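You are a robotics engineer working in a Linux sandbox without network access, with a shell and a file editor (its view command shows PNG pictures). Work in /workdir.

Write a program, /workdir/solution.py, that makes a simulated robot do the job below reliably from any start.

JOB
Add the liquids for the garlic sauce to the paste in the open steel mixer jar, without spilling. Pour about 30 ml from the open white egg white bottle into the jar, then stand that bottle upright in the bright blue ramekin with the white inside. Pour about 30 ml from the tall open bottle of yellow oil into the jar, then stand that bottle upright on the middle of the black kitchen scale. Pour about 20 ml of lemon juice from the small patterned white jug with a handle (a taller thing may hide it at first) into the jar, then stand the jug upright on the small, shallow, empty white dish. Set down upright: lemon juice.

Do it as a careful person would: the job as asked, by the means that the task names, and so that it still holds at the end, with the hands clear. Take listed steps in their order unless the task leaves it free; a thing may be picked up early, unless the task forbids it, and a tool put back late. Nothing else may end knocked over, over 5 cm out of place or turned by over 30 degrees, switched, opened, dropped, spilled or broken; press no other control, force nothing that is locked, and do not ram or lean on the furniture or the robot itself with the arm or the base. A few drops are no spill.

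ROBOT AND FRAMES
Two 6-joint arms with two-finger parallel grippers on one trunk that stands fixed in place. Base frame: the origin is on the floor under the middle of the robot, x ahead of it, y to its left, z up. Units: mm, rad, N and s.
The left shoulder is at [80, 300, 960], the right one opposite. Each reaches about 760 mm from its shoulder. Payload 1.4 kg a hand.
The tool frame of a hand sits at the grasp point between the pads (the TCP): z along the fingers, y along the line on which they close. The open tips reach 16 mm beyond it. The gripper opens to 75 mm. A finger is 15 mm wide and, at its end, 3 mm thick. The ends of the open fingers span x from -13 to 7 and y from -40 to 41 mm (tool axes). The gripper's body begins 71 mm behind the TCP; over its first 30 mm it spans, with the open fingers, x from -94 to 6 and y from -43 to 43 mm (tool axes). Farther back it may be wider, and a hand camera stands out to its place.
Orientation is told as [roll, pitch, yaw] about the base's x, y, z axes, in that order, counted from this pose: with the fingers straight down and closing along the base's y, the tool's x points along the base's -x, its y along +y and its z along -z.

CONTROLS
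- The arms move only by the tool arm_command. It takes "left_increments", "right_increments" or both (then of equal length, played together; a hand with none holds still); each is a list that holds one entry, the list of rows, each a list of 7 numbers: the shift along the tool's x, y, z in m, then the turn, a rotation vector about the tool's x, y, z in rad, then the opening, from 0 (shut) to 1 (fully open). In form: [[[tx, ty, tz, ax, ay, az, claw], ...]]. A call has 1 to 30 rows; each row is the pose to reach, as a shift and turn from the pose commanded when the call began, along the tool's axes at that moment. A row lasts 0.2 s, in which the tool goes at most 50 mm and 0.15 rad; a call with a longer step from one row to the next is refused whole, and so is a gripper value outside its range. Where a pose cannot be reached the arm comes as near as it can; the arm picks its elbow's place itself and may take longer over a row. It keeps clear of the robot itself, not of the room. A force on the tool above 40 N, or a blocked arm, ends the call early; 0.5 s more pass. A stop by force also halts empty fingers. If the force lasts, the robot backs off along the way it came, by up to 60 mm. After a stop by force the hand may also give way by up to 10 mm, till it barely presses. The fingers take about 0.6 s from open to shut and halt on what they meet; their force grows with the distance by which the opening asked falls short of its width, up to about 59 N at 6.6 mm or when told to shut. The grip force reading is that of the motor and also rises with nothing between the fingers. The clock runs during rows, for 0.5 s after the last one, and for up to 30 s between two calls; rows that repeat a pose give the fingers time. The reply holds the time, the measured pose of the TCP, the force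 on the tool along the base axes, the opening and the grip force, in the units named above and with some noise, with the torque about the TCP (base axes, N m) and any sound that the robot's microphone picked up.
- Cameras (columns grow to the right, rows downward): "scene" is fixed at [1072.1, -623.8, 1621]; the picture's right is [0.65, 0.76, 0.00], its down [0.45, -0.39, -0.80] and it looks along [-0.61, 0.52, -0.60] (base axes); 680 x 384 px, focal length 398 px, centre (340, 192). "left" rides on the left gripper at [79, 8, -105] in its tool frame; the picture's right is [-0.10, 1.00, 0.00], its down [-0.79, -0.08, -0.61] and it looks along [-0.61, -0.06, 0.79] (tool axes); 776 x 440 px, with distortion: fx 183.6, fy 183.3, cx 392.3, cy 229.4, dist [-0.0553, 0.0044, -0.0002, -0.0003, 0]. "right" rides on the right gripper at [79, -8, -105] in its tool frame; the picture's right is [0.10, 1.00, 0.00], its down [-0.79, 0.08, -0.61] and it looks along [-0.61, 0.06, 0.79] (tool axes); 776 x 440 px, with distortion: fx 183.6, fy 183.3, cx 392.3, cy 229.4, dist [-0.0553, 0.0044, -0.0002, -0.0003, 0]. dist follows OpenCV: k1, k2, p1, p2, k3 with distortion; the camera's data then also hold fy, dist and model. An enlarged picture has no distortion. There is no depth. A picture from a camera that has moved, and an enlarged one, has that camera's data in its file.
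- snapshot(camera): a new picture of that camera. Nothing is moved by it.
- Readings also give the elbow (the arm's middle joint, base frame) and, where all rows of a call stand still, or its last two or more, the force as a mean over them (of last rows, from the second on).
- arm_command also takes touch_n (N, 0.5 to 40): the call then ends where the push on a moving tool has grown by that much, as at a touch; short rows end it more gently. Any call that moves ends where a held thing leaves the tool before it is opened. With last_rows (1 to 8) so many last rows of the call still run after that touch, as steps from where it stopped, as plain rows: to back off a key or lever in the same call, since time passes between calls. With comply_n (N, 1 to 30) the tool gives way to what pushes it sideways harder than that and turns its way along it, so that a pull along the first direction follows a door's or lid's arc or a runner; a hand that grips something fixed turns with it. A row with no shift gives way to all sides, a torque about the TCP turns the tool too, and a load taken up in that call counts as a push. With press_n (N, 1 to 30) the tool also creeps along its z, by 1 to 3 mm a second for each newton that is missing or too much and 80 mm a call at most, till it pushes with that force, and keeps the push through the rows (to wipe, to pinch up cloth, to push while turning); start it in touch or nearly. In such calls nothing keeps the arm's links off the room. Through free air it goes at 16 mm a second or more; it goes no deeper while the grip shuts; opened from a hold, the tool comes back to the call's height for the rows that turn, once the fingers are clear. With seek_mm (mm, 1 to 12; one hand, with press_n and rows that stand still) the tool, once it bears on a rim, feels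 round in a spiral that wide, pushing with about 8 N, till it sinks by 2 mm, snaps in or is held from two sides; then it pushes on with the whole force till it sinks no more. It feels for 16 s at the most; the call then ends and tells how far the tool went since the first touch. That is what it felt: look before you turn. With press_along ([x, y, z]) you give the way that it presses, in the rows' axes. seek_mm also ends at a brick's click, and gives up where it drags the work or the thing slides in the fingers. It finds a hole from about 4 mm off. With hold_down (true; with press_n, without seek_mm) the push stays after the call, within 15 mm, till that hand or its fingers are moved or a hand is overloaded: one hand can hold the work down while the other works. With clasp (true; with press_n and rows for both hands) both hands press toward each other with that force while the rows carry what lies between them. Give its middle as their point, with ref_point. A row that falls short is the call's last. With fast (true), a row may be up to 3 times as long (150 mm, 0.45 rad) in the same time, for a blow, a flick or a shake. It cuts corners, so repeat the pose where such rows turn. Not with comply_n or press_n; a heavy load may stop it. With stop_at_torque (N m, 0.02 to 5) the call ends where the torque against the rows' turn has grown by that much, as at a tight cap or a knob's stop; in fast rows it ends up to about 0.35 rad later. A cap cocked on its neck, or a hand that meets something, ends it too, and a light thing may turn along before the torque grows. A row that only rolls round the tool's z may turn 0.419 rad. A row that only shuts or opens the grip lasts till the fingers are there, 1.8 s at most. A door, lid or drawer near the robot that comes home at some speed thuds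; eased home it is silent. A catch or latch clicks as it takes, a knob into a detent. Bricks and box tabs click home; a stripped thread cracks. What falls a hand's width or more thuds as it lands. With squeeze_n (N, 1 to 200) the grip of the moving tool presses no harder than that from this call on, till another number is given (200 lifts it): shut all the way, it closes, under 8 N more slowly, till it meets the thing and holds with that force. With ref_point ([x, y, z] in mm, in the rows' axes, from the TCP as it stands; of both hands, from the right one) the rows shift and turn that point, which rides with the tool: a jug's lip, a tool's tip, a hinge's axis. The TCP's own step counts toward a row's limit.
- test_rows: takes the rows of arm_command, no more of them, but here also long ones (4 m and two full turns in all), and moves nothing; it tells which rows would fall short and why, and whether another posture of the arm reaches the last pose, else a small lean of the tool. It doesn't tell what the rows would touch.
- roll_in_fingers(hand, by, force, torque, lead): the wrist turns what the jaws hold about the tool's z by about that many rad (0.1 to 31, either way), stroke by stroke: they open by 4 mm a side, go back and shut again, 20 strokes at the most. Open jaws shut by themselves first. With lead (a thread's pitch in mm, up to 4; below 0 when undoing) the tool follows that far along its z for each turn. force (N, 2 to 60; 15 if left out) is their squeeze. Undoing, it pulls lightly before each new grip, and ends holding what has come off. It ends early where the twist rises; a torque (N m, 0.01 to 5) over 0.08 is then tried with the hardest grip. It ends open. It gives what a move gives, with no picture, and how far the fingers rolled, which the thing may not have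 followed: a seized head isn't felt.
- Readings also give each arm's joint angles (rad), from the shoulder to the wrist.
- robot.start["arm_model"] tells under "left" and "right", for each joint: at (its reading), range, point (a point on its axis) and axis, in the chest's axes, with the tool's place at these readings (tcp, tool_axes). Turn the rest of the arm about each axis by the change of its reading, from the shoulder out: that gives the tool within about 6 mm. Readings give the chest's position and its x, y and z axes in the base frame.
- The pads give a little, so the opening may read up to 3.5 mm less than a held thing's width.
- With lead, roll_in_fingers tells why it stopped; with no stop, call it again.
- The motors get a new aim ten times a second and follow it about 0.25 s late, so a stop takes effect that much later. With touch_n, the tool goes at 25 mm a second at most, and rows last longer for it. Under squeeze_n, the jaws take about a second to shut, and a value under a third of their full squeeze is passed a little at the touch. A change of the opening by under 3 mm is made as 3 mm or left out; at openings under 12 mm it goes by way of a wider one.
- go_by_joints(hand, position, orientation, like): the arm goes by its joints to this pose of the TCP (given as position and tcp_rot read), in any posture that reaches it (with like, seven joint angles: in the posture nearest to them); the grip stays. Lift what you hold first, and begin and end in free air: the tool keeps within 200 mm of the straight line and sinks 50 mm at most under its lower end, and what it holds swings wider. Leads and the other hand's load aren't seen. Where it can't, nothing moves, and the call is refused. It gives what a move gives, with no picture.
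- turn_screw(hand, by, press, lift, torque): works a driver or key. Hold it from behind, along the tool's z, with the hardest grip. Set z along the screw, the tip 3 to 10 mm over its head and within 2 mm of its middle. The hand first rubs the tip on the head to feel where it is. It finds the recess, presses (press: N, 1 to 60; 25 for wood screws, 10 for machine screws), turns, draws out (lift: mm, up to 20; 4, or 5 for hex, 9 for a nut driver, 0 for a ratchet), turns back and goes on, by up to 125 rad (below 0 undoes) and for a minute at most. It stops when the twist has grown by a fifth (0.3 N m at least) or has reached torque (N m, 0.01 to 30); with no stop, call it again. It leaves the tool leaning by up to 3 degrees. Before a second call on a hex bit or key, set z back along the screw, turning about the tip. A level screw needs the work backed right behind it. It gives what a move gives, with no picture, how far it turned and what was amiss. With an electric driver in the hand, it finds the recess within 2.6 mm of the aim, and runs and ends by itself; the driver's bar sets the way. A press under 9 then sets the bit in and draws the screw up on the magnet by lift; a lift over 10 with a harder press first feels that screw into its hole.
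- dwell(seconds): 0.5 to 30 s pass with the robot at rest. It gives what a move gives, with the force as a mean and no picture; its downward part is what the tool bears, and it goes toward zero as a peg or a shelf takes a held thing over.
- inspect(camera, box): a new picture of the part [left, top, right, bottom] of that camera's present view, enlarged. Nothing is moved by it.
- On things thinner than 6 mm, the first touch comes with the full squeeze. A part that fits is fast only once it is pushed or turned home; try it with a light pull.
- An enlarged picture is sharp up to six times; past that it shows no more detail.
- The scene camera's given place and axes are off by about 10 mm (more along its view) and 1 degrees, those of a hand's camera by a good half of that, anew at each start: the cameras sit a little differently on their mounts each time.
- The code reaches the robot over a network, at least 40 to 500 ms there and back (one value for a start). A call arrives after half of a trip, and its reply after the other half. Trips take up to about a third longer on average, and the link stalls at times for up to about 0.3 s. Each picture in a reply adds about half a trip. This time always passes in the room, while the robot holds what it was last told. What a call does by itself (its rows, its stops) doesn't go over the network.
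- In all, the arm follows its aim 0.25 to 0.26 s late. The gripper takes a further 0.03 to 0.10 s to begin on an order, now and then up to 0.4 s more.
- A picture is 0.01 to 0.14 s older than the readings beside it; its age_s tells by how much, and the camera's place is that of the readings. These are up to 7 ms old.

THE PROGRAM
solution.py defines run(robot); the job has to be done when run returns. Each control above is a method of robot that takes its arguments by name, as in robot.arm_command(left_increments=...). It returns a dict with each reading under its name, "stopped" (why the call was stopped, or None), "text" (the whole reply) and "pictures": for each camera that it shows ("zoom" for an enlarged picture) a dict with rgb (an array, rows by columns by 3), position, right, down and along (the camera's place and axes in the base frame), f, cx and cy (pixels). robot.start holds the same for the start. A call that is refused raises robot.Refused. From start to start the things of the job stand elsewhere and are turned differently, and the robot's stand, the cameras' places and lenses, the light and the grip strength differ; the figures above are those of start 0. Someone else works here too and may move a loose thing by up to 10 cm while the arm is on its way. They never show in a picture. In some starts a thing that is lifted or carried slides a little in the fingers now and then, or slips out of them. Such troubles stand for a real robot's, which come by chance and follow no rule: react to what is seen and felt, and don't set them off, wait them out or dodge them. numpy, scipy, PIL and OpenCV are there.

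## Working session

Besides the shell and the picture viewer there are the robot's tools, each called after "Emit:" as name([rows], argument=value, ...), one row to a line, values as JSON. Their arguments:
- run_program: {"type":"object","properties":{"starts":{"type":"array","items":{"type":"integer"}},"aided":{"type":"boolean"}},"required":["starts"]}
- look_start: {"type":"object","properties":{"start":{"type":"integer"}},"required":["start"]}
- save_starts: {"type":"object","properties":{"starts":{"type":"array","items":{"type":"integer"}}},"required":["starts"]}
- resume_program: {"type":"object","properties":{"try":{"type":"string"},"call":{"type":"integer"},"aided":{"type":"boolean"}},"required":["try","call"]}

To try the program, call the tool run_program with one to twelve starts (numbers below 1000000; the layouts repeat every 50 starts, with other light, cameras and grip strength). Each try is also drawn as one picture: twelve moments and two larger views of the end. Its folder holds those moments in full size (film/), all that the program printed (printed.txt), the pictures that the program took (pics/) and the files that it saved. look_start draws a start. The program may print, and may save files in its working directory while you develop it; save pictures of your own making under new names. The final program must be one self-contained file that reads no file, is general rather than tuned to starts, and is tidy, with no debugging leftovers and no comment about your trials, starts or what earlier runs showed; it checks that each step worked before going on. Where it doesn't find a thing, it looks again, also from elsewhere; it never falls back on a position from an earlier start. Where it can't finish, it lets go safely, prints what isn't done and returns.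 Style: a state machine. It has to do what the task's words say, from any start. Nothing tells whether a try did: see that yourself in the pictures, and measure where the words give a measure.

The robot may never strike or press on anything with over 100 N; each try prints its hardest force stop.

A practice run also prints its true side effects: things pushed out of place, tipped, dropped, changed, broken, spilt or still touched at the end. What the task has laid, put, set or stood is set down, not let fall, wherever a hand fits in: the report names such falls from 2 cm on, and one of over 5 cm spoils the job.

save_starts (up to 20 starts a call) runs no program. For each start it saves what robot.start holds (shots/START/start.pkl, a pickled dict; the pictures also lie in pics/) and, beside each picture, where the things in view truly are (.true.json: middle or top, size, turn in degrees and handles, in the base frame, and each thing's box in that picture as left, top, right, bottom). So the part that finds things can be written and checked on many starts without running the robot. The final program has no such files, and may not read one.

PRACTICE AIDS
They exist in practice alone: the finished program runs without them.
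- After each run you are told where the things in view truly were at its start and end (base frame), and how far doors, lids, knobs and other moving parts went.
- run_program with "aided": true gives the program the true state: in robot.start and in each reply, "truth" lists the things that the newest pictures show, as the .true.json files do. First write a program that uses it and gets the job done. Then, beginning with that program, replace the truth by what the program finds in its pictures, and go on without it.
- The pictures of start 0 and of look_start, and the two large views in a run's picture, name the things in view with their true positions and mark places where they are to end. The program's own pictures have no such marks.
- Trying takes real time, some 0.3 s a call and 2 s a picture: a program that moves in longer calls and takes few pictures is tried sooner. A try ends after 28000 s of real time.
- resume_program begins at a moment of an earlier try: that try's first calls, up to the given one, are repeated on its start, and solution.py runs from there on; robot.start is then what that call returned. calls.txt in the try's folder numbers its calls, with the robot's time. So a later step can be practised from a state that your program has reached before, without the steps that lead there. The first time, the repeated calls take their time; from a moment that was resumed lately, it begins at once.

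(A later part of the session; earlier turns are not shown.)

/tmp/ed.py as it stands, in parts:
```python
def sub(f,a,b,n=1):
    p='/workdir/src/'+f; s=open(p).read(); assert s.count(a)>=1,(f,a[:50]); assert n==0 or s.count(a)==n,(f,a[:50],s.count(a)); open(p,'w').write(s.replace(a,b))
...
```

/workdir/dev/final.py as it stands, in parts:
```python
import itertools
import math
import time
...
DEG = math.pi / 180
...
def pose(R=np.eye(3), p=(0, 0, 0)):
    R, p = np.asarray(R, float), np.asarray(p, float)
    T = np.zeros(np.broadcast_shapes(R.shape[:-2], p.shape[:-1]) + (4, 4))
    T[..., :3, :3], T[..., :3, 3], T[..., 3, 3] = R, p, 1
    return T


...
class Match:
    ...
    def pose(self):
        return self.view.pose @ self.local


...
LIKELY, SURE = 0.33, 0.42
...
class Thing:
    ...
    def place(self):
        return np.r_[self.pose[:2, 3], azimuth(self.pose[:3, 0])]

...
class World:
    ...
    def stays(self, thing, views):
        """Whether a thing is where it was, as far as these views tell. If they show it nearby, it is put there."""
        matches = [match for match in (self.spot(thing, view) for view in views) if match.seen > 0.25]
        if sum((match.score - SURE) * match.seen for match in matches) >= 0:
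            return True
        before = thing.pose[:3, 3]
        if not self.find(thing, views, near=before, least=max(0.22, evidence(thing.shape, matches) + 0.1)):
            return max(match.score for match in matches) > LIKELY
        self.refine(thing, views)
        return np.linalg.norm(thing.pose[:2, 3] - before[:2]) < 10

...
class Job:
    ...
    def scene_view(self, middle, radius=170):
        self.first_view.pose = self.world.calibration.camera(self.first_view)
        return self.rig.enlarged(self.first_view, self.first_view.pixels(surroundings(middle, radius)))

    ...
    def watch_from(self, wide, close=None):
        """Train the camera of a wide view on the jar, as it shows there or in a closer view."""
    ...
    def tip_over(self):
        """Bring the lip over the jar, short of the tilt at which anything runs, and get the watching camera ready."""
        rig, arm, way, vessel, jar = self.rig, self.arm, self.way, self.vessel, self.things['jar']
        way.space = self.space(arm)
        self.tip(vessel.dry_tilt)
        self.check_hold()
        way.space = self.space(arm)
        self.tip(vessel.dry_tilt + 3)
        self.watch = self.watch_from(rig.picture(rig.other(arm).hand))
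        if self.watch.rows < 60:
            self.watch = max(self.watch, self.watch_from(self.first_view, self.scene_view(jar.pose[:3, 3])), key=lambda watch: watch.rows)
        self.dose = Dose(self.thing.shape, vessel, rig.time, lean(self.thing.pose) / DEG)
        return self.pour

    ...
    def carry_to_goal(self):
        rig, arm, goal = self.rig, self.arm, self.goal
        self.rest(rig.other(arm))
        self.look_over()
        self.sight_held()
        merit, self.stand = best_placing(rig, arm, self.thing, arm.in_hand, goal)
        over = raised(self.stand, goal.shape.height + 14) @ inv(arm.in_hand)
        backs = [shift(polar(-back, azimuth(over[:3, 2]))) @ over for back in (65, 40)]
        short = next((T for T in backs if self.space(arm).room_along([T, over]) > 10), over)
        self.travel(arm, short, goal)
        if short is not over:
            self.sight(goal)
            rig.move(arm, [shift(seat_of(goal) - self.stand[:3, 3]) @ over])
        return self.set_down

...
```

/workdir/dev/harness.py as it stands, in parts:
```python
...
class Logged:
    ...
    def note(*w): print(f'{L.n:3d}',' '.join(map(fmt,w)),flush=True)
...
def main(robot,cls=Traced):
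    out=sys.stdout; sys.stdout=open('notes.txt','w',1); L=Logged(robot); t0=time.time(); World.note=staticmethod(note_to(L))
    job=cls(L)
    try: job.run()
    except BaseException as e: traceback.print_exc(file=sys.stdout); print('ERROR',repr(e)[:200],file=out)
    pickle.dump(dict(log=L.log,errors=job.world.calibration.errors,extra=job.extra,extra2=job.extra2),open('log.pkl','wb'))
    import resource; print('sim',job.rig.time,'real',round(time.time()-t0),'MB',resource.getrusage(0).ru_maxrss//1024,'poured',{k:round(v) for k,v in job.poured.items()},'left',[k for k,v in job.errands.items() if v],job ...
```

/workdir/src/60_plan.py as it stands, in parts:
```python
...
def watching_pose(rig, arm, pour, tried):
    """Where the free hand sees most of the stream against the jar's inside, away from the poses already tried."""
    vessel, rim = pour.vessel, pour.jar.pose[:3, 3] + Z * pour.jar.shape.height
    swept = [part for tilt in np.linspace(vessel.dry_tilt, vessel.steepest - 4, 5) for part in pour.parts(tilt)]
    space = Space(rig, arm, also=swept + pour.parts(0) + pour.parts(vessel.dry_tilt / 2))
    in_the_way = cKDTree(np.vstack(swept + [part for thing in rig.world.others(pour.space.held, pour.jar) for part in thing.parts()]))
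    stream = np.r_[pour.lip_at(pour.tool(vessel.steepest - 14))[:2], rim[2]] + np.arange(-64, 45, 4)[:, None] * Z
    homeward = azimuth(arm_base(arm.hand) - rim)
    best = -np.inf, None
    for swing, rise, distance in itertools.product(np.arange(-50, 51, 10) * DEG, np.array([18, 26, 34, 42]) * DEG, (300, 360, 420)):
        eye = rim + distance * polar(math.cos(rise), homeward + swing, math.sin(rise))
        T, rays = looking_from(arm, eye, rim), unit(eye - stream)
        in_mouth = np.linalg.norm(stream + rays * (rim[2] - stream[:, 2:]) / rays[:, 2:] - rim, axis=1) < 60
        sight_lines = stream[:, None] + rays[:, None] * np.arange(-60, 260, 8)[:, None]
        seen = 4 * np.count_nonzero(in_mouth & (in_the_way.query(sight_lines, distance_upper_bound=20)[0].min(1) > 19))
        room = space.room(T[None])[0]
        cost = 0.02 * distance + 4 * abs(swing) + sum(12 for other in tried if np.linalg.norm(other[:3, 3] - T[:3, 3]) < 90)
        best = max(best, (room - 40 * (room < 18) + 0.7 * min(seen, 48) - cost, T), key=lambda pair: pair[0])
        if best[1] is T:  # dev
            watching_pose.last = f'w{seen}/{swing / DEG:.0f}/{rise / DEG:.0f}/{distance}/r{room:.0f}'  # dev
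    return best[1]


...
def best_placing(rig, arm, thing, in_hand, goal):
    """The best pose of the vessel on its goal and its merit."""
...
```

```bash
cd /workdir/dev; python3 - <<'E'
from ed import *
sub('10_geometry.py','import itertools\n','''"""Pour egg white, oil and lemon juice into the mixer jar, and stand each vessel on its place.

The things are found by fitting their outlines to the pictures, which also calibrates the arms and the cameras.
For each liquid one hand grips the vessel from the side and tips it over the jar in small steps. The other hand's
camera watches the stream, and the amount is reckoned from where it begins, the vessel's shape and the tilt since.
The states of the job, and how it recovers from a slip or a thing that has moved, are in the class Job at the end.
"""
import itertools
''')
sub('80_job.py',"rig, arm, way, vessel, jar = self.rig, self.arm, self.way, self.vessel, self.things['jar']","rig, arm, way, vessel = self.rig, self.arm, self.way, self.vessel")
sub('80_job.py',"""            self.watch = max(self.watch, self.watch_from(self.first_view, self.scene_view(jar.pose[:3, 3])), key=lambda watch: watch.rows)
""","""            from_afar = self.watch_from(self.first_view, self.scene_view(self.things['jar'].pose[:3, 3]))
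            self.watch = max(self.watch, from_afar, key=lambda watch: watch.rows)
""")
sub('80_job.py',"""        merit, self.stand = best_placing(rig, arm, self.thing, arm.in_hand, goal)
        self.note('placing', merit)
""","""        self.stand = best_placing(rig, arm, self.thing, arm.in_hand, goal)[1]
""")
sub('60_plan.py',"""        if best[1] is T:  # dev
            watching_pose.last = f'w{seen}/{swing / DEG:.0f}/{rise / DEG:.0f}/{distance}/r{room:.0f}'  # dev
""","")
sub('40_world.py',"return max(match.score for match in matches) > LIKELY","return any(match.score > LIKELY for match in matches)")
E
python3 build.py; ls ../runs | sed 's/.*start//' | awk '{print $1%50}' | sort -n | uniq -c | awk '{printf "%s(%s) ",$2,$1}'; echo; awk 'length>130' final.py | wc -l; awk 'length>140' final.py | wc -l; wc -l final.py
cat > /workdir/solution.py <<'E'
import sys; sys.path.insert(0,'/workdir/dev')
from harness import *
def run(robot): main(robot)
E
rm -rf ../src_ctx9; cp -r ../src ../src_ctx9
```

```text
0(20) 1(3) 2(3) 3(4) 5(2) 6(2) 7(2) 8(1) 9(5) 10(1) 11(2) 12(1) 13(5) 19(1) 22(3) 24(1) 25(1) 28(2) 
14
0
1965 final.py
```

Emit:
run_program(starts=[4,14,15,16,17,18,20,21], aided=true)

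```text
start 4: the program ran to its end; ended at 346 s after 340 calls; force stops 0; side effects: none; picture: runs/027_start4/film.png
truly, at the start (base frame, mm): egg white bottle middle [438.0, 259.0, 969.0], turned -98.0 degrees; steel mixer jar middle [554.0, -20.0, 986.0], turned -180.0 degrees; ramekin middle [586.0, 296.0, 923.0], turned -176.0 degrees; oil bottle middle [535.0, -209.0, 1009.0], turned 2.0 degrees; kitchen scale pan top [498.0, -350.0, 918.0], turned -90.0 degrees; lemon juice jug middle [630.0, -225.0, 940.0], turned -90.0 degrees; dip dish middle [412.0, -180.0, 913.0], turned 50.0 degrees; kitchen scale tare button middle [394.0, -405.0, 919.0], slid to -0.0 (shut 0.0, open 2.0); egg white bottle cap middle [450.0, 350.0, 908.0], turned -90.0 degrees; kitchen scale middle [480.0, -350.0, 909.0], turned -90.0 degrees; lid clip middle [410.0, 591.0, 918.0], turned to 0.0 degrees (shut 0.0, open 95.0); lid clip middle [536.0, 534.0, 918.0], turned to 0.0 degrees (shut 0.0, open 95.0); domed lid middle [490.0, 600.0, 950.0], turned -90.0 degrees; small feed cap middle [490.0, 600.0, 1004.0], turned -90.0 degrees; top drawer middle [589.0, -58.0, 779.0], slid to 0.0 (shut 0.0, open 475.0); whipping rotor middle [570.0, -20.0, 941.0], turned to -0.0 degrees (shut 0.0, open 360.0)
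truly, at the end (base frame, mm): egg white bottle middle [591.0, 300.0, 977.0], turned -91.0 degrees; steel mixer jar middle [554.0, -20.0, 986.0], turned -180.0 degrees; ramekin middle [586.0, 296.0, 923.0], turned -176.0 degrees; oil bottle middle [501.0, -350.0, 1027.0], turned -22.0 degrees; kitchen scale pan top [498.0, -350.0, 918.0], turned -90.0 degrees; lemon juice jug middle [437.0, -183.0, 948.0], turned -26.0 degrees; dip dish middle [412.0, -180.0, 913.0], turned 50.0 degrees; egg white bottle cap middle [450.0, 350.0, 908.0], turned -90.0 degrees; kitchen scale tare button middle [394.0, -405.0, 919.0], slid to -0.0 (shut 0.0, open 2.0); kitchen scale middle [480.0, -350.0, 909.0], turned -90.0 degrees; small feed cap middle [490.0, 600.0, 1004.0], turned -90.0 degrees; lid clip middle [410.0, 591.0, 918.0], turned to 0.0 degrees (shut 0.0, open 95.0); lid clip middle [536.0, 534.0, 918.0], turned to 0.0 degrees (shut 0.0, open 95.0); domed lid middle [490.0, 600.0, 950.0], turned -90.0 degrees; salt pot middle [650.0, -515.0, 920.0], turned -90.0 degrees; speed dial middle [662.0, 103.0, 970.0], turned to 0.0 degrees (shut 0.0, open 120.0)
truly, parts that move: kitchen scale tare button slides from 0 (shut) to 2 (open) mm: -0 at the start, -0 to -0 on the way, -0 at the end; lid clip turns from 0 (shut) to 95 (open) degrees: 0 at the start, 0 to 0 on the way, 0 at the end; lid clip turns from 0 (shut) to 95 (open) degrees: 0 at the start, 0 to 0 on the way, 0 at the end; top drawer slides from 0 (shut) to 475 (open) mm: 0 at the start, 0 to 0 on the way, 0 at the end; whipping rotor turns from 0 (shut) to 360 (open) degrees: -0 at the start, -0 to -0 on the way, 0 at the end; speed dial turns from 0 (shut) to 120 (open) degrees: 0 at the start, 0 to 0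 on the way, 0 at the end; drive coupler turns from 0 (shut) to 360 (open) degrees: -0 at the start, -0 to -0 on the way, -0 at the end; lid clip turns from 0 (shut) to 95 (open) degrees: 0 at the start, 0 to 0 on the way, 0 at the end
sim 345.9 real 4499 MB 459 poured {'egg': 30, 'oil': 30, 'jug': 20} left [] []

start 14: the program ran to its end; ended at 370 s after 358 calls; force stops 0; side effects: none; picture: runs/027_start14/film.png
truly, at the start (base frame, mm): egg white bottle middle [568.0, 173.0, 969.0], turned 112.0 degrees; steel mixer jar middle [554.0, -20.0, 986.0], turned -180.0 degrees; ramekin middle [542.0, 293.0, 923.0], turned 10.0 degrees; oil bottle middle [542.0, -162.0, 1009.0], turned 9.0 degrees; kitchen scale pan top [498.0, -350.0, 918.0], turned -90.0 degrees; lemon juice jug middle [630.0, -225.0, 940.0], turned -90.0 degrees; dip dish middle [393.0, -86.0, 913.0], turned -177.0 degrees; kitchen scale tare button middle [394.0, -405.0, 919.0], slid to -0.0 (shut 0.0, open 2.0); egg white bottle cap middle [450.0, 350.0, 908.0], turned -90.0 degrees; kitchen scale middle [480.0, -350.0, 909.0], turned -90.0 degrees; lid clip middle [410.0, 591.0, 918.0], turned to 0.0 degrees (shut 0.0, open 95.0); lid clip middle [536.0, 534.0, 918.0], turned to 0.0 degrees (shut 0.0, open 95.0); domed lid middle [490.0, 600.0, 950.0], turned -90.0 degrees; small feed cap middle [490.0, 600.0, 1004.0], turned -90.0 degrees; top drawer middle [589.0, -58.0, 779.0], slid to 0.0 (shut 0.0, open 475.0); salt pot middle [650.0, -515.0, 920.0], turned -90.0 degrees
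truly, at the end (base frame, mm): egg white bottle middle [546.0, 295.0, 977.0], turned 129.0 degrees; steel mixer jar middle [554.0, -20.0, 986.0], turned 180.0 degrees; ramekin middle [542.0, 293.0, 923.0], turned 10.0 degrees; oil bottle middle [501.0, -352.0, 1027.0], turned -13.0 degrees; kitchen scale pan top [498.0, -350.0, 918.0], turned -90.0 degrees; lemon juice jug middle [412.0, -85.0, 948.0], turned -9.0 degrees; dip dish middle [393.0, -86.0, 913.0], turned -177.0 degrees; kitchen scale tare button middle [394.0, -405.0, 919.0], slid to -0.0 (shut 0.0, open 2.0); egg white bottle cap middle [450.0, 350.0, 908.0], turned -90.0 degrees; kitchen scale middle [480.0, -350.0, 909.0], turned -90.0 degrees; small feed cap middle [490.0, 600.0, 1004.0], turned -90.0 degrees; lid clip middle [410.0, 591.0, 918.0], turned to 0.0 degrees (shut 0.0, open 95.0); lid clip middle [536.0, 534.0, 918.0], turned to 0.0 degrees (shut 0.0, open 95.0); domed lid middle [490.0, 600.0, 950.0], turned -90.0 degrees; salt pot middle [650.0, -515.0, 920.0], turned -90.0 degrees; speed dial middle [662.0, 103.0, 970.0], turned to 0.0 degrees (shut 0.0, open 120.0)
truly, parts that move: kitchen scale tare button slides from 0 (shut) to 2 (open) mm: -0 at the start, -0 to -0 on the way, -0 at the end; lid clip turns from 0 (shut) to 95 (open) degrees: 0 at the start, 0 to 0 on the way, 0 at the end; lid clip turns from 0 (shut) to 95 (open) degrees: 0 at the start, 0 to 0 on the way, 0 at the end; top drawer slides from 0 (shut) to 475 (open) mm: 0 at the start, 0 to 0 on the way, 0 at the end; speed dial turns from 0 (shut) to 120 (open) degrees: 0 at the start, 0 to 0 on the way, 0 at the end; drive coupler turns from 0 (shut) to 360 (open) degrees: -0 at the start, -0 to -0 on the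 way, -0 at the end; overload reset button slides from 0 (shut) to 3 (open) mm: -0 at the start, -0 to -0 on the way, -0 at the end; lid clip turns from 0 (shut) to 95 (open) degrees: 0 at the start, 0 to 0 on the way, 0 at the end
sim 370.0 real 4835 MB 388 poured {'egg': 30, 'oil': 30, 'jug': 20} left [] []

start 15: the program ran to its end; ended at 363 s after 333 calls; force stops 0; side effects: none; picture: runs/027_start15/film.png
truly, at the start (base frame, mm): egg white bottle middle [440.0, 207.0, 969.0], turned -19.0 degrees; steel mixer jar middle [554.0, -20.0, 986.0], turned -180.0 degrees; ramekin middle [561.0, 281.0, 923.0], turned -116.0 degrees; oil bottle middle [551.0, -173.0, 1009.0], turned -14.0 degrees; kitchen scale pan top [498.0, -350.0, 918.0], turned -90.0 degrees; lemon juice jug middle [643.0, -202.0, 940.0], turned -83.0 degrees; dip dish middle [400.0, -177.0, 913.0], turned 26.0 degrees; kitchen scale tare button middle [394.0, -405.0, 919.0], slid to -0.0 (shut 0.0, open 2.0); egg white bottle cap middle [450.0, 350.0, 908.0], turned -90.0 degrees; kitchen scale middle [480.0, -350.0, 909.0], turned -90.0 degrees; lid clip middle [410.0, 591.0, 918.0], turned to 0.0 degrees (shut 0.0, open 95.0); lid clip middle [536.0, 534.0, 918.0], turned to 0.0 degrees (shut 0.0, open 95.0); domed lid middle [490.0, 600.0, 950.0], turned -90.0 degrees; small feed cap middle [490.0, 600.0, 1004.0], turned -90.0 degrees; top drawer middle [589.0, -58.0, 779.0], slid to 0.0 (shut 0.0, open 475.0); whipping rotor middle [570.0, -20.0, 941.0], turned to -0.0 degrees (shut 0.0, open 360.0)
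truly, at the end (base frame, mm): egg white bottle middle [565.0, 284.0, 977.0], turned -8.0 degrees; steel mixer jar middle [554.0, -20.0, 986.0], turned -180.0 degrees; ramekin middle [561.0, 281.0, 923.0], turned -116.0 degrees; oil bottle middle [505.0, -349.0, 1027.0], turned -54.0 degrees; kitchen scale pan top [498.0, -350.0, 918.0], turned -90.0 degrees; lemon juice jug middle [415.0, -183.0, 948.0], turned -25.0 degrees; dip dish middle [400.0, -177.0, 913.0], turned 26.0 degrees; kitchen scale tare button middle [394.0, -405.0, 919.0], slid to -0.0 (shut 0.0, open 2.0); egg white bottle cap middle [450.0, 350.0, 908.0], turned -90.0 degrees; kitchen scale middle [480.0, -350.0, 909.0], turned -90.0 degrees; small feed cap middle [490.0, 600.0, 1004.0], turned -90.0 degrees; lid clip middle [410.0, 591.0, 918.0], turned to 0.0 degrees (shut 0.0, open 95.0); lid clip middle [536.0, 534.0, 918.0], turned to 0.0 degrees (shut 0.0, open 95.0); domed lid middle [490.0, 600.0, 950.0], turned -90.0 degrees; salt pot middle [650.0, -515.0, 920.0], turned -90.0 degrees; speed dial middle [662.0, 103.0, 970.0], turned to 0.0 degrees (shut 0.0, open 120.0)
truly, parts that move: kitchen scale tare button slides from 0 (shut) to 2 (open) mm: -0 at the start, -0 to -0 on the way, -0 at the end; lid clip turns from 0 (shut) to 95 (open) degrees: 0 at the start, 0 to 0 on the way, 0 at the end; lid clip turns from 0 (shut) to 95 (open) degrees: 0 at the start, 0 to 0 on the way, 0 at the end; top drawer slides from 0 (shut) to 475 (open) mm: 0 at the start, 0 to 0 on the way, 0 at the end; whipping rotor turns from 0 (shut) to 360 (open) degrees: -0 at the start, -0 to -0 on the way, 0 at the end; speed dial turns from 0 (shut) to 120 (open) degrees: 0 at the start, 0 to 0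 on the way, 0 at the end; lid clip turns from 0 (shut) to 95 (open) degrees: 0 at the start, 0 to 0 on the way, 0 at the end; drive coupler turns from 0 (shut) to 360 (open) degrees: -0 at the start, -0 to -0 on the way, -0 at the end
sim 362.9 real 4821 MB 389 poured {'egg': 30, 'oil': 30, 'jug': 20} left [] []

start 16: the program ran to its end; ended at 354 s after 355 calls; force stops 0; side effects: none; picture: runs/027_start16/film.png
truly, at the start (base frame, mm): egg white bottle middle [620.0, 163.0, 969.0], turned -93.0 degrees; steel mixer jar middle [619.0, 20.0, 986.0], turned 176.0 degrees; ramekin middle [667.0, 282.0, 923.0], turned -103.0 degrees; oil bottle middle [622.0, -152.0, 1009.0], turned 28.0 degrees; kitchen scale pan top [598.0, -350.0, 918.0], turned -90.0 degrees; lemon juice jug middle [730.0, -225.0, 940.0], turned -90.0 degrees; dip dish middle [496.0, -177.0, 913.0], turned 13.0 degrees; kitchen scale tare button middle [494.0, -405.0, 919.0], slid to -0.0 (shut 0.0, open 2.0); egg white bottle cap middle [550.0, 350.0, 908.0], turned -90.0 degrees; kitchen scale middle [580.0, -350.0, 909.0], turned -90.0 degrees; lid clip middle [510.0, 591.0, 918.0], turned to 0.0 degrees (shut 0.0, open 95.0); lid clip middle [636.0, 534.0, 918.0], turned to 0.0 degrees (shut 0.0, open 95.0); domed lid middle [590.0, 600.0, 950.0], turned -90.0 degrees; small feed cap middle [590.0, 600.0, 1004.0], turned -90.0 degrees; top drawer middle [689.0, -58.0, 779.0], slid to 0.0 (shut 0.0, open 475.0); salt pot middle [750.0, -515.0, 920.0], turned -90.0 degrees
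truly, at the end (base frame, mm): egg white bottle middle [670.0, 286.0, 977.0], turned -78.0 degrees; steel mixer jar middle [619.0, 20.0, 986.0], turned 176.0 degrees; ramekin middle [667.0, 282.0, 923.0], turned -103.0 degrees; oil bottle middle [602.0, -349.0, 1027.0], turned 5.0 degrees; kitchen scale pan top [598.0, -350.0, 918.0], turned -90.0 degrees; lemon juice jug middle [517.0, -185.0, 948.0], turned -36.0 degrees; dip dish middle [496.0, -177.0, 913.0], turned 13.0 degrees; kitchen scale tare button middle [494.0, -405.0, 919.0], slid to -0.0 (shut 0.0, open 2.0); egg white bottle cap middle [550.0, 350.0, 908.0], turned -90.0 degrees; kitchen scale middle [580.0, -350.0, 909.0], turned -90.0 degrees; small feed cap middle [590.0, 600.0, 1004.0], turned -90.0 degrees; lid clip middle [510.0, 591.0, 918.0], turned to 0.0 degrees (shut 0.0, open 95.0); domed lid middle [590.0, 600.0, 950.0], turned -90.0 degrees; lid clip middle [636.0, 534.0, 918.0], turned to 0.0 degrees (shut 0.0, open 95.0)
truly, parts that move: kitchen scale tare button slides from 0 (shut) to 2 (open) mm: -0 at the start, -0 to -0 on the way, -0 at the end; lid clip turns from 0 (shut) to 95 (open) degrees: 0 at the start, 0 to 0 on the way, 0 at the end; lid clip turns from 0 (shut) to 95 (open) degrees: 0 at the start, 0 to 0 on the way, 0 at the end; top drawer slides from 0 (shut) to 475 (open) mm: 0 at the start, 0 to 0 on the way, 0 at the end; speed dial turns from 0 (shut) to 120 (open) degrees: 0 at the start, 0 to 0 on the way, 0 at the end; overload reset button slides from 0 (shut) to 3 (open) mm: -0 at the start, -0 to -0 on the way, -0 at the end; drive coupler turns from 0 (shut) to 360 (open) degrees: -0 at the start, -0 to -0 on the way, -0 at the end; lid clip turns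 from 0 (shut) to 95 (open) degrees: 0 at the start, 0 to 0 on the way, 0 at the end
sim 353.8 real 3918 MB 428 poured {'egg': 30, 'oil': 30, 'jug': 20} left [] []

start 17: the program ran to its end; ended at 325 s after 386 calls; force stops 0; side effects: none; picture: runs/027_start17/film.png
truly, at the start (base frame, mm): egg white bottle middle [521.0, 155.0, 969.0], turned -87.0 degrees; steel mixer jar middle [554.0, 30.0, 986.0], turned -180.0 degrees; ramekin middle [576.0, 330.0, 923.0], turned -97.0 degrees; oil bottle middle [503.0, -139.0, 1009.0], turned 0.0 degrees; kitchen scale pan top [498.0, -300.0, 918.0], turned -90.0 degrees; lemon juice jug middle [602.0, -146.0, 940.0], turned 114.0 degrees; dip dish middle [410.0, -90.0, 913.0], turned -90.0 degrees; egg white bottle cap middle [450.0, 400.0, 908.0], turned -90.0 degrees; kitchen scale middle [480.0, -300.0, 909.0], turned -90.0 degrees; lid clip middle [410.0, 641.0, 918.0], turned to 0.0 degrees (shut 0.0, open 95.0); lid clip middle [536.0, 584.0, 918.0], turned to 0.0 degrees (shut 0.0, open 95.0); salt pot middle [650.0, -465.0, 920.0], turned -90.0 degrees; speed dial middle [662.0, 153.0, 970.0], turned to 0.0 degrees (shut 0.0, open 120.0); domed lid middle [490.0, 650.0, 950.0], turned -90.0 degrees; top drawer middle [589.0, -8.0, 779.0], slid to 0.0 (shut 0.0, open 475.0)
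truly, at the end (base frame, mm): egg white bottle middle [578.0, 330.0, 977.0], turned -67.0 degrees; steel mixer jar middle [554.0, 30.0, 986.0], turned 180.0 degrees; ramekin middle [576.0, 330.0, 923.0], turned -97.0 degrees; oil bottle middle [501.0, -303.0, 1027.0], turned -11.0 degrees; kitchen scale pan top [498.0, -300.0, 918.0], turned -90.0 degrees; lemon juice jug middle [421.0, -73.0, 948.0], turned 79.0 degrees; dip dish middle [410.0, -90.0, 913.0], turned -90.0 degrees; kitchen scale tare button middle [394.0, -355.0, 919.0], slid to -0.0 (shut 0.0, open 2.0); egg white bottle cap middle [450.0, 400.0, 908.0], turned -90.0 degrees; kitchen scale middle [480.0, -300.0, 909.0], turned -90.0 degrees; small feed cap middle [490.0, 650.0, 1004.0], turned -90.0 degrees; lid clip middle [536.0, 584.0, 918.0], turned to 0.0 degrees (shut 0.0, open 95.0); lid clip middle [410.0, 641.0, 918.0], turned to 0.0 degrees (shut 0.0, open 95.0); domed lid middle [490.0, 650.0, 950.0], turned -90.0 degrees; salt pot middle [650.0, -465.0, 920.0], turned -90.0 degrees; speed dial middle [662.0, 153.0, 970.0], turned to 0.0 degrees (shut 0.0, open 120.0)
truly, parts that move: lid clip turns from 0 (shut) to 95 (open) degrees: 0 at the start, 0 to 0 on the way, 0 at the end; lid clip turns from 0 (shut) to 95 (open) degrees: 0 at the start, 0 to 0 on the way, 0 at the end; speed dial turns from 0 (shut) to 120 (open) degrees: 0 at the start, 0 to 0 on the way, 0 at the end; top drawer slides from 0 (shut) to 475 (open) mm: 0 at the start, 0 to 0 on the way, 0 at the end; drive coupler turns from 0 (shut) to 360 (open) degrees: -0 at the start, -0 to -0 on the way, -0 at the end; kitchen scale tare button slides from 0 (shut) to 2 (open) mm: -0 at the start, -0 to -0 on the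 way, -0 at the end; lid clip turns from 0 (shut) to 95 (open) degrees: 0 at the start, 0 to 0 on the way, 0 at the end; overload reset button slides from 0 (shut) to 3 (open) mm: -0 at the start, -0 to -0 on the way, -0 at the end
sim 324.9 real 4690 MB 387 poured {'egg': 30, 'oil': 29, 'jug': 20} left [] []

start 18: the program ran to its end; ended at 400 s after 342 calls; force stops 0; side effects: none; picture: runs/027_start18/film.png
truly, at the start (base frame, mm): egg white bottle middle [596.0, 139.0, 969.0], turned 82.0 degrees; steel mixer jar middle [463.0, 11.0, 986.0], turned 178.0 degrees; ramekin middle [483.0, 257.0, 923.0], turned 143.0 degrees; oil bottle middle [594.0, -119.0, 1009.0], turned 91.0 degrees; kitchen scale pan top [498.0, -350.0, 918.0], turned -90.0 degrees; lemon juice jug middle [630.0, -225.0, 940.0], turned -90.0 degrees; dip dish middle [430.0, -157.0, 913.0], turned -175.0 degrees; kitchen scale tare button middle [394.0, -405.0, 919.0], slid to -0.0 (shut 0.0, open 2.0); egg white bottle cap middle [450.0, 350.0, 908.0], turned -90.0 degrees; kitchen scale middle [480.0, -350.0, 909.0], turned -90.0 degrees; lid clip middle [410.0, 591.0, 918.0], turned to 0.0 degrees (shut 0.0, open 95.0); lid clip middle [536.0, 534.0, 918.0], turned to 0.0 degrees (shut 0.0, open 95.0); domed lid middle [490.0, 600.0, 950.0], turned -90.0 degrees; small feed cap middle [490.0, 600.0, 1004.0], turned -90.0 degrees; top drawer middle [589.0, -58.0, 779.0], slid to 0.0 (shut 0.0, open 475.0); salt pot middle [650.0, -515.0, 920.0], turned -90.0 degrees
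truly, at the end (base frame, mm): egg white bottle middle [485.0, 260.0, 977.0], turned 154.0 degrees; steel mixer jar middle [463.0, 11.0, 986.0], turned 178.0 degrees; ramekin middle [483.0, 257.0, 923.0], turned 143.0 degrees; oil bottle middle [501.0, -353.0, 1027.0], turned 46.0 degrees; kitchen scale pan top [498.0, -350.0, 918.0], turned -90.0 degrees; lemon juice jug middle [447.0, -162.0, 948.0], turned -19.0 degrees; dip dish middle [430.0, -157.0, 913.0], turned -175.0 degrees; kitchen scale tare button middle [394.0, -405.0, 919.0], slid to -0.0 (shut 0.0, open 2.0); egg white bottle cap middle [450.0, 350.0, 908.0], turned -90.0 degrees; kitchen scale middle [480.0, -350.0, 909.0], turned -90.0 degrees; small feed cap middle [490.0, 600.0, 1004.0], turned -90.0 degrees; lid clip middle [410.0, 591.0, 918.0], turned to 0.0 degrees (shut 0.0, open 95.0); lid clip middle [536.0, 534.0, 918.0], turned to 0.0 degrees (shut 0.0, open 95.0); domed lid middle [490.0, 600.0, 950.0], turned -90.0 degrees; salt pot middle [650.0, -515.0, 920.0], turned -90.0 degrees; speed dial middle [662.0, 103.0, 970.0], turned to 0.0 degrees (shut 0.0, open 120.0)
truly, parts that move: kitchen scale tare button slides from 0 (shut) to 2 (open) mm: -0 at the start, -0 to -0 on the way, -0 at the end; lid clip turns from 0 (shut) to 95 (open) degrees: 0 at the start, 0 to 0 on the way, 0 at the end; lid clip turns from 0 (shut) to 95 (open) degrees: 0 at the start, 0 to 0 on the way, 0 at the end; top drawer slides from 0 (shut) to 475 (open) mm: 0 at the start, 0 to 0 on the way, 0 at the end; speed dial turns from 0 (shut) to 120 (open) degrees: 0 at the start, 0 to 0 on the way, 0 at the end; whipping rotor turns from 0 (shut) to 360 (open) degrees: -0 at the start, -0 to -0 on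 the way, -0 at the end; overload reset button slides from 0 (shut) to 3 (open) mm: -0 at the start, -0 to -0 on the way, -0 at the end; drive coupler turns from 0 (shut) to 360 (open) degrees: -0 at the start, -0 to -0 on the way, -0 at the end
sim 399.5 real 4868 MB 392 poured {'egg': 30, 'oil': 30, 'jug': 20} left [] []

start 20: the program ran to its end; ended at 346 s after 331 calls; force stops 0; side effects: none; picture: runs/027_start20/film.png
truly, at the start (base frame, mm): egg white bottle middle [675.0, 169.0, 969.0], turned 44.0 degrees; steel mixer jar middle [654.0, -20.0, 986.0], turned -180.0 degrees; ramekin middle [543.0, 249.0, 923.0], turned 159.0 degrees; oil bottle middle [637.0, -165.0, 1009.0], turned -116.0 degrees; kitchen scale pan top [598.0, -350.0, 918.0], turned -90.0 degrees; lemon juice jug middle [739.0, -213.0, 940.0], turned 83.0 degrees; dip dish middle [510.0, -140.0, 913.0], turned -90.0 degrees; kitchen scale tare button middle [494.0, -405.0, 919.0], slid to -0.0 (shut 0.0, open 2.0); egg white bottle cap middle [550.0, 350.0, 908.0], turned -90.0 degrees; kitchen scale middle [580.0, -350.0, 909.0], turned -90.0 degrees; lid clip middle [510.0, 591.0, 918.0], turned to 0.0 degrees (shut 0.0, open 95.0); lid clip middle [636.0, 534.0, 918.0], turned to 0.0 degrees (shut 0.0, open 95.0); domed lid middle [590.0, 600.0, 950.0], turned -90.0 degrees; small feed cap middle [590.0, 600.0, 1004.0], turned -90.0 degrees; top drawer middle [689.0, -58.0, 779.0], slid to 0.0 (shut 0.0, open 475.0); salt pot middle [750.0, -515.0, 920.0], turned -90.0 degrees
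truly, at the end (base frame, mm): egg white bottle middle [546.0, 250.0, 977.0], turned 31.0 degrees; steel mixer jar middle [654.0, -20.0, 986.0], turned 180.0 degrees; ramekin middle [543.0, 249.0, 923.0], turned 159.0 degrees; oil bottle middle [604.0, -351.0, 1027.0], turned -143.0 degrees; kitchen scale pan top [598.0, -350.0, 918.0], turned -90.0 degrees; lemon juice jug middle [525.0, -123.0, 948.0], turned 66.0 degrees; dip dish middle [510.0, -140.0, 913.0], turned -90.0 degrees; kitchen scale tare button middle [494.0, -405.0, 919.0], slid to -0.0 (shut 0.0, open 2.0); egg white bottle cap middle [550.0, 350.0, 908.0], turned -90.0 degrees; kitchen scale middle [580.0, -350.0, 909.0], turned -90.0 degrees; small feed cap middle [590.0, 600.0, 1004.0], turned -90.0 degrees; lid clip middle [510.0, 591.0, 918.0], turned to 0.0 degrees (shut 0.0, open 95.0); domed lid middle [590.0, 600.0, 950.0], turned -90.0 degrees; lid clip middle [636.0, 534.0, 918.0], turned to 0.0 degrees (shut 0.0, open 95.0)
truly, parts that move: kitchen scale tare button slides from 0 (shut) to 2 (open) mm: -0 at the start, -0 to -0 on the way, -0 at the end; lid clip turns from 0 (shut) to 95 (open) degrees: 0 at the start, 0 to 0 on the way, 0 at the end; lid clip turns from 0 (shut) to 95 (open) degrees: 0 at the start, 0 to 0 on the way, 0 at the end; top drawer slides from 0 (shut) to 475 (open) mm: 0 at the start, 0 to 0 on the way, 0 at the end; speed dial turns from 0 (shut) to 120 (open) degrees: 0 at the start, 0 to 0 on the way, 0 at the end; overload reset button slides from 0 (shut) to 3 (open) mm: -0 at the start, -0 to -0 on the way, -0 at the end; drive coupler turns from 0 (shut) to 360 (open) degrees: -0 at the start, -0 to -0 on the way, -0 at the end; lid clip turns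 from 0 (shut) to 95 (open) degrees: 0 at the start, 0 to 0 on the way, 0 at the end
sim 346.3 real 4693 MB 446 poured {'egg': 30, 'oil': 30, 'jug': 20} left [] []

start 21: the program ran to its end; ended at 429 s after 337 calls; force stops 0; side effects: none; picture: runs/027_start21/film.png
truly, at the start (base frame, mm): egg white bottle middle [400.0, 151.0, 969.0], turned 19.0 degrees; steel mixer jar middle [479.0, -34.0, 986.0], turned -8.0 degrees; ramekin middle [556.0, 208.0, 923.0], turned -154.0 degrees; oil bottle middle [537.0, -186.0, 1009.0], turned 58.0 degrees; kitchen scale pan top [498.0, -400.0, 918.0], turned -90.0 degrees; lemon juice jug middle [639.0, -240.0, 940.0], turned -178.0 degrees; dip dish middle [410.0, -190.0, 913.0], turned -90.0 degrees; egg white bottle cap middle [450.0, 300.0, 908.0], turned -90.0 degrees; kitchen scale tare button middle [394.0, -455.0, 919.0], slid to -0.0 (shut 0.0, open 2.0); kitchen scale middle [480.0, -400.0, 909.0], turned -90.0 degrees; lid clip middle [410.0, 541.0, 918.0], turned to 0.0 degrees (shut 0.0, open 95.0); lid clip middle [536.0, 484.0, 918.0], turned to 0.0 degrees (shut 0.0, open 95.0); domed lid middle [490.0, 550.0, 950.0], turned -90.0 degrees; small feed cap middle [490.0, 550.0, 1004.0], turned -90.0 degrees; top drawer middle [589.0, -108.0, 779.0], slid to 0.0 (shut 0.0, open 475.0); second drawer middle [589.0, -108.0, 635.0], slid to 0.0 (shut 0.0, open 475.0)
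truly, at the end (base frame, mm): egg white bottle middle [560.0, 210.0, 977.0], turned 32.0 degrees; steel mixer jar middle [479.0, -34.0, 986.0], turned -8.0 degrees; ramekin middle [556.0, 208.0, 923.0], turned -154.0 degrees; oil bottle middle [501.0, -402.0, 1027.0], turned 12.0 degrees; kitchen scale pan top [498.0, -400.0, 918.0], turned -90.0 degrees; lemon juice jug middle [405.0, -189.0, 948.0], turned -168.0 degrees; dip dish middle [410.0, -190.0, 913.0], turned -90.0 degrees; kitchen scale tare button middle [394.0, -455.0, 919.0], slid to -0.0 (shut 0.0, open 2.0); egg white bottle cap middle [450.0, 300.0, 908.0], turned -90.0 degrees; kitchen scale middle [480.0, -400.0, 909.0], turned -90.0 degrees; small feed cap middle [490.0, 550.0, 1004.0], turned -90.0 degrees; lid clip middle [410.0, 541.0, 918.0], turned to 0.0 degrees (shut 0.0, open 95.0); domed lid middle [490.0, 550.0, 950.0], turned -90.0 degrees; lid clip middle [536.0, 484.0, 918.0], turned to 0.0 degrees (shut 0.0, open 95.0); salt pot middle [650.0, -565.0, 920.0], turned -90.0 degrees
truly, parts that move: kitchen scale tare button slides from 0 (shut) to 2 (open) mm: -0 at the start, -0 to -0 on the way, -0 at the end; lid clip turns from 0 (shut) to 95 (open) degrees: 0 at the start, 0 to 0 on the way, 0 at the end; lid clip turns from 0 (shut) to 95 (open) degrees: 0 at the start, 0 to 0 on the way, 0 at the end; top drawer slides from 0 (shut) to 475 (open) mm: 0 at the start, 0 to 0 on the way, 0 at the end; second drawer slides from 0 (shut) to 475 (open) mm: 0 at the start, 0 to 0 on the way, 0 at the end; speed dial turns from 0 (shut) to 120 (open) degrees: 0 at the start, 0 to 0 on the way, 0 at the end; whipping rotor turns from 0 (shut) to 360 (open) degrees: -0 at the start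, -0 to -0 on the way, -0 at the end; overload reset button slides from 0 (shut) to 3 (open) mm: -0 at the start, -0 to -0 on the way, -0 at the end
sim 429.2 real 4949 MB 398 poured {'egg': 30, 'oil': 30, 'jug': 21} left [] []
```

```bash
cd /workdir; for s in 4 14 15 16 17 18 20 21; do echo "== $s"; grep -h "vs truth\|seated\|SLID\|REACH" runs/027_start$s/notes.txt | cut -c1-200; grep -c " t [0-9]" runs/027_start$s/notes.txt; done; uptime; ps aux --sort=-%cpu | head -4 | cut -c1-150
```

```text
== 4
   vs truth: shift [9.8 3. ] egg[0.  2.5] oil[ 0.  -0.3] jug[-0.1  0. ]1d jar[ 0.3 -0.1]1d ramekin[1.9 1.9] dish[-0.5  0.3] scale[-1.  -0.7]0d missing []
129 seated [-2.1  5.6 -0.4] 2.41
249 seated [1.  0.7 2.2] 1.30
283 SLID [ 4.1  3.3 66. ]
339 seated [2.9 0.7 4.1] 1.86
64
== 14
   vs truth: shift [7.8 0.4] egg[-1.2  1.3] oil[ 0.7 -0.2] jug[ 1.1 -0.2]1d jar[0.  0.2]-1d ramekin[-0.4  1.9] dish[0.2 0. ] scale[-0.2 -1.5]0d missing []
134 seated [6.3 1.7 1.5] 0.54
260 seated [ 4.3 -0.4  2.2] 0.97
296 SLID [ 4.2  3.8 65.6]
357 seated [-2.9  0.6 -0.3] 1.48
69
== 15
   vs truth: shift [ 7.  -1.5] egg[-0.9  1.9] oil[0.4 0. ] jug[ 0.4 -1. ]0d jar[0.4 0.2]0d ramekin[0.  1.6] dish[-1. -0.] scale[-1.1 -1.4]0d missing []
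120 seated [-0.2  2.4 -0.1] 1.22
153 SLID [-0.4 -1.  86.6]
230 SLID [ 0.  -1.1 89.9]
237 seated [4.4 1.8 2.2] 1.08
274 SLID [ 1.2  1.1 66.3]
332 seated [-4.8 -3.8  4.1] 2.39
61
== 16
   vs truth: shift [ 4.9 -1.1] egg[-0.8  1.3] oil[0.8 0. ] jug[ 0.4 -0.3]0d jar[-0.1  0.3]0d ramekin[1.1 1.2] dish[ 0.  -0.3] scale[-0.4 -0.5]0d missing []
113 SLID [ 2.6  2.1 85.8]
130 seated [-1.8  5.5 -0.2] 1.40
256 seated [4.2 1.1 2.1] 1.03
345 SLID [ 2.6  2.3 69.6]
354 seated [-1.5 -2.9  3. ] 2.61
70
== 17
   vs truth: shift [5.8 0.3] egg[-0.7  1.2] oil[ 0.  -0.7] jug[-0.6  0. ]1d jar[0.1 0.1]0d ramekin[0.3 1.5] dish[ 0.  -0.1] scale[-0.8 -1.6]0d missing []
148 seated [-4.   1.1 -0.3] 1.89
285 seated [ 0.7 -2.5  2.3] 0.85
385 seated [-0.8 -1.1  2.1] 1.22
80
== 18
   vs truth: shift [5.2 0.7] egg[-0.8  0.6] oil[1.4 0. ] jug[ 0.5 -1. ]0d jar[-0.3  0. ]1d ramekin[-0.6  0.5] dish[ 0.  -0.9] scale[ 0.2 -1.6]0d missing []
121 seated [-5.   3.9 -1. ] 2.38
248 seated [ 1.4 -1.8  2.3] 0.81
341 seated [-4.8 -4.3  3. ] 3.28
57
== 20
   vs truth: shift [5.7 0.2] egg[-0.4  1.4] oil[0.9 0. ] jug[-0.3  0.6]-1d jar[ 0.2 -0. ]-0d ramekin[0.  2.1] dish[ 0.5 -0.1] scale[-0.7 -1.1]0d missing []
121 seated [-4.7  2.1 -1.6] 2.38
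236 seated [ 6.4 -0.5  2.1] 0.79
322 SLID [ 2.9 -5.3 66.9]
330 seated [ 2.3 -0.4  0.6] 1.73
61
== 21
   vs truth: shift [ 4.3 -0.2] egg[-1.2  2.8] oil[1.6 0. ] jug[ 2.4 -0.5]-0d jar[-0.9  0.3]0d ramekin[0.2 1.2] dish[-0.7 -1. ] scale[ 0.  -2.1]0d missing []
123 seated [-1.4  2.7 -0.5] 1.49
240 seated [2.5 0.2 2.2] 1.18
336 seated [-5.7 -0.3  3.8] 3.44
58
 14:57:30 up 12:28,  0 users,  load average: 0.00, 0.01, 0.00
USER       PID %CPU %MEM    VSZ   RSS TTY      STAT START   TIME COMMAND
root         1  0.3  0.3  67108 14392 ?        S<Ll 02:29   2:28 /process_api --firecracker-init --addr 0.0.0.0:2024 --max-ws-buffer-size 32768 --bloc
root      3332  0.3  0.0      0     0 ?        I    05:16   1:48 [kdamond.0]
```

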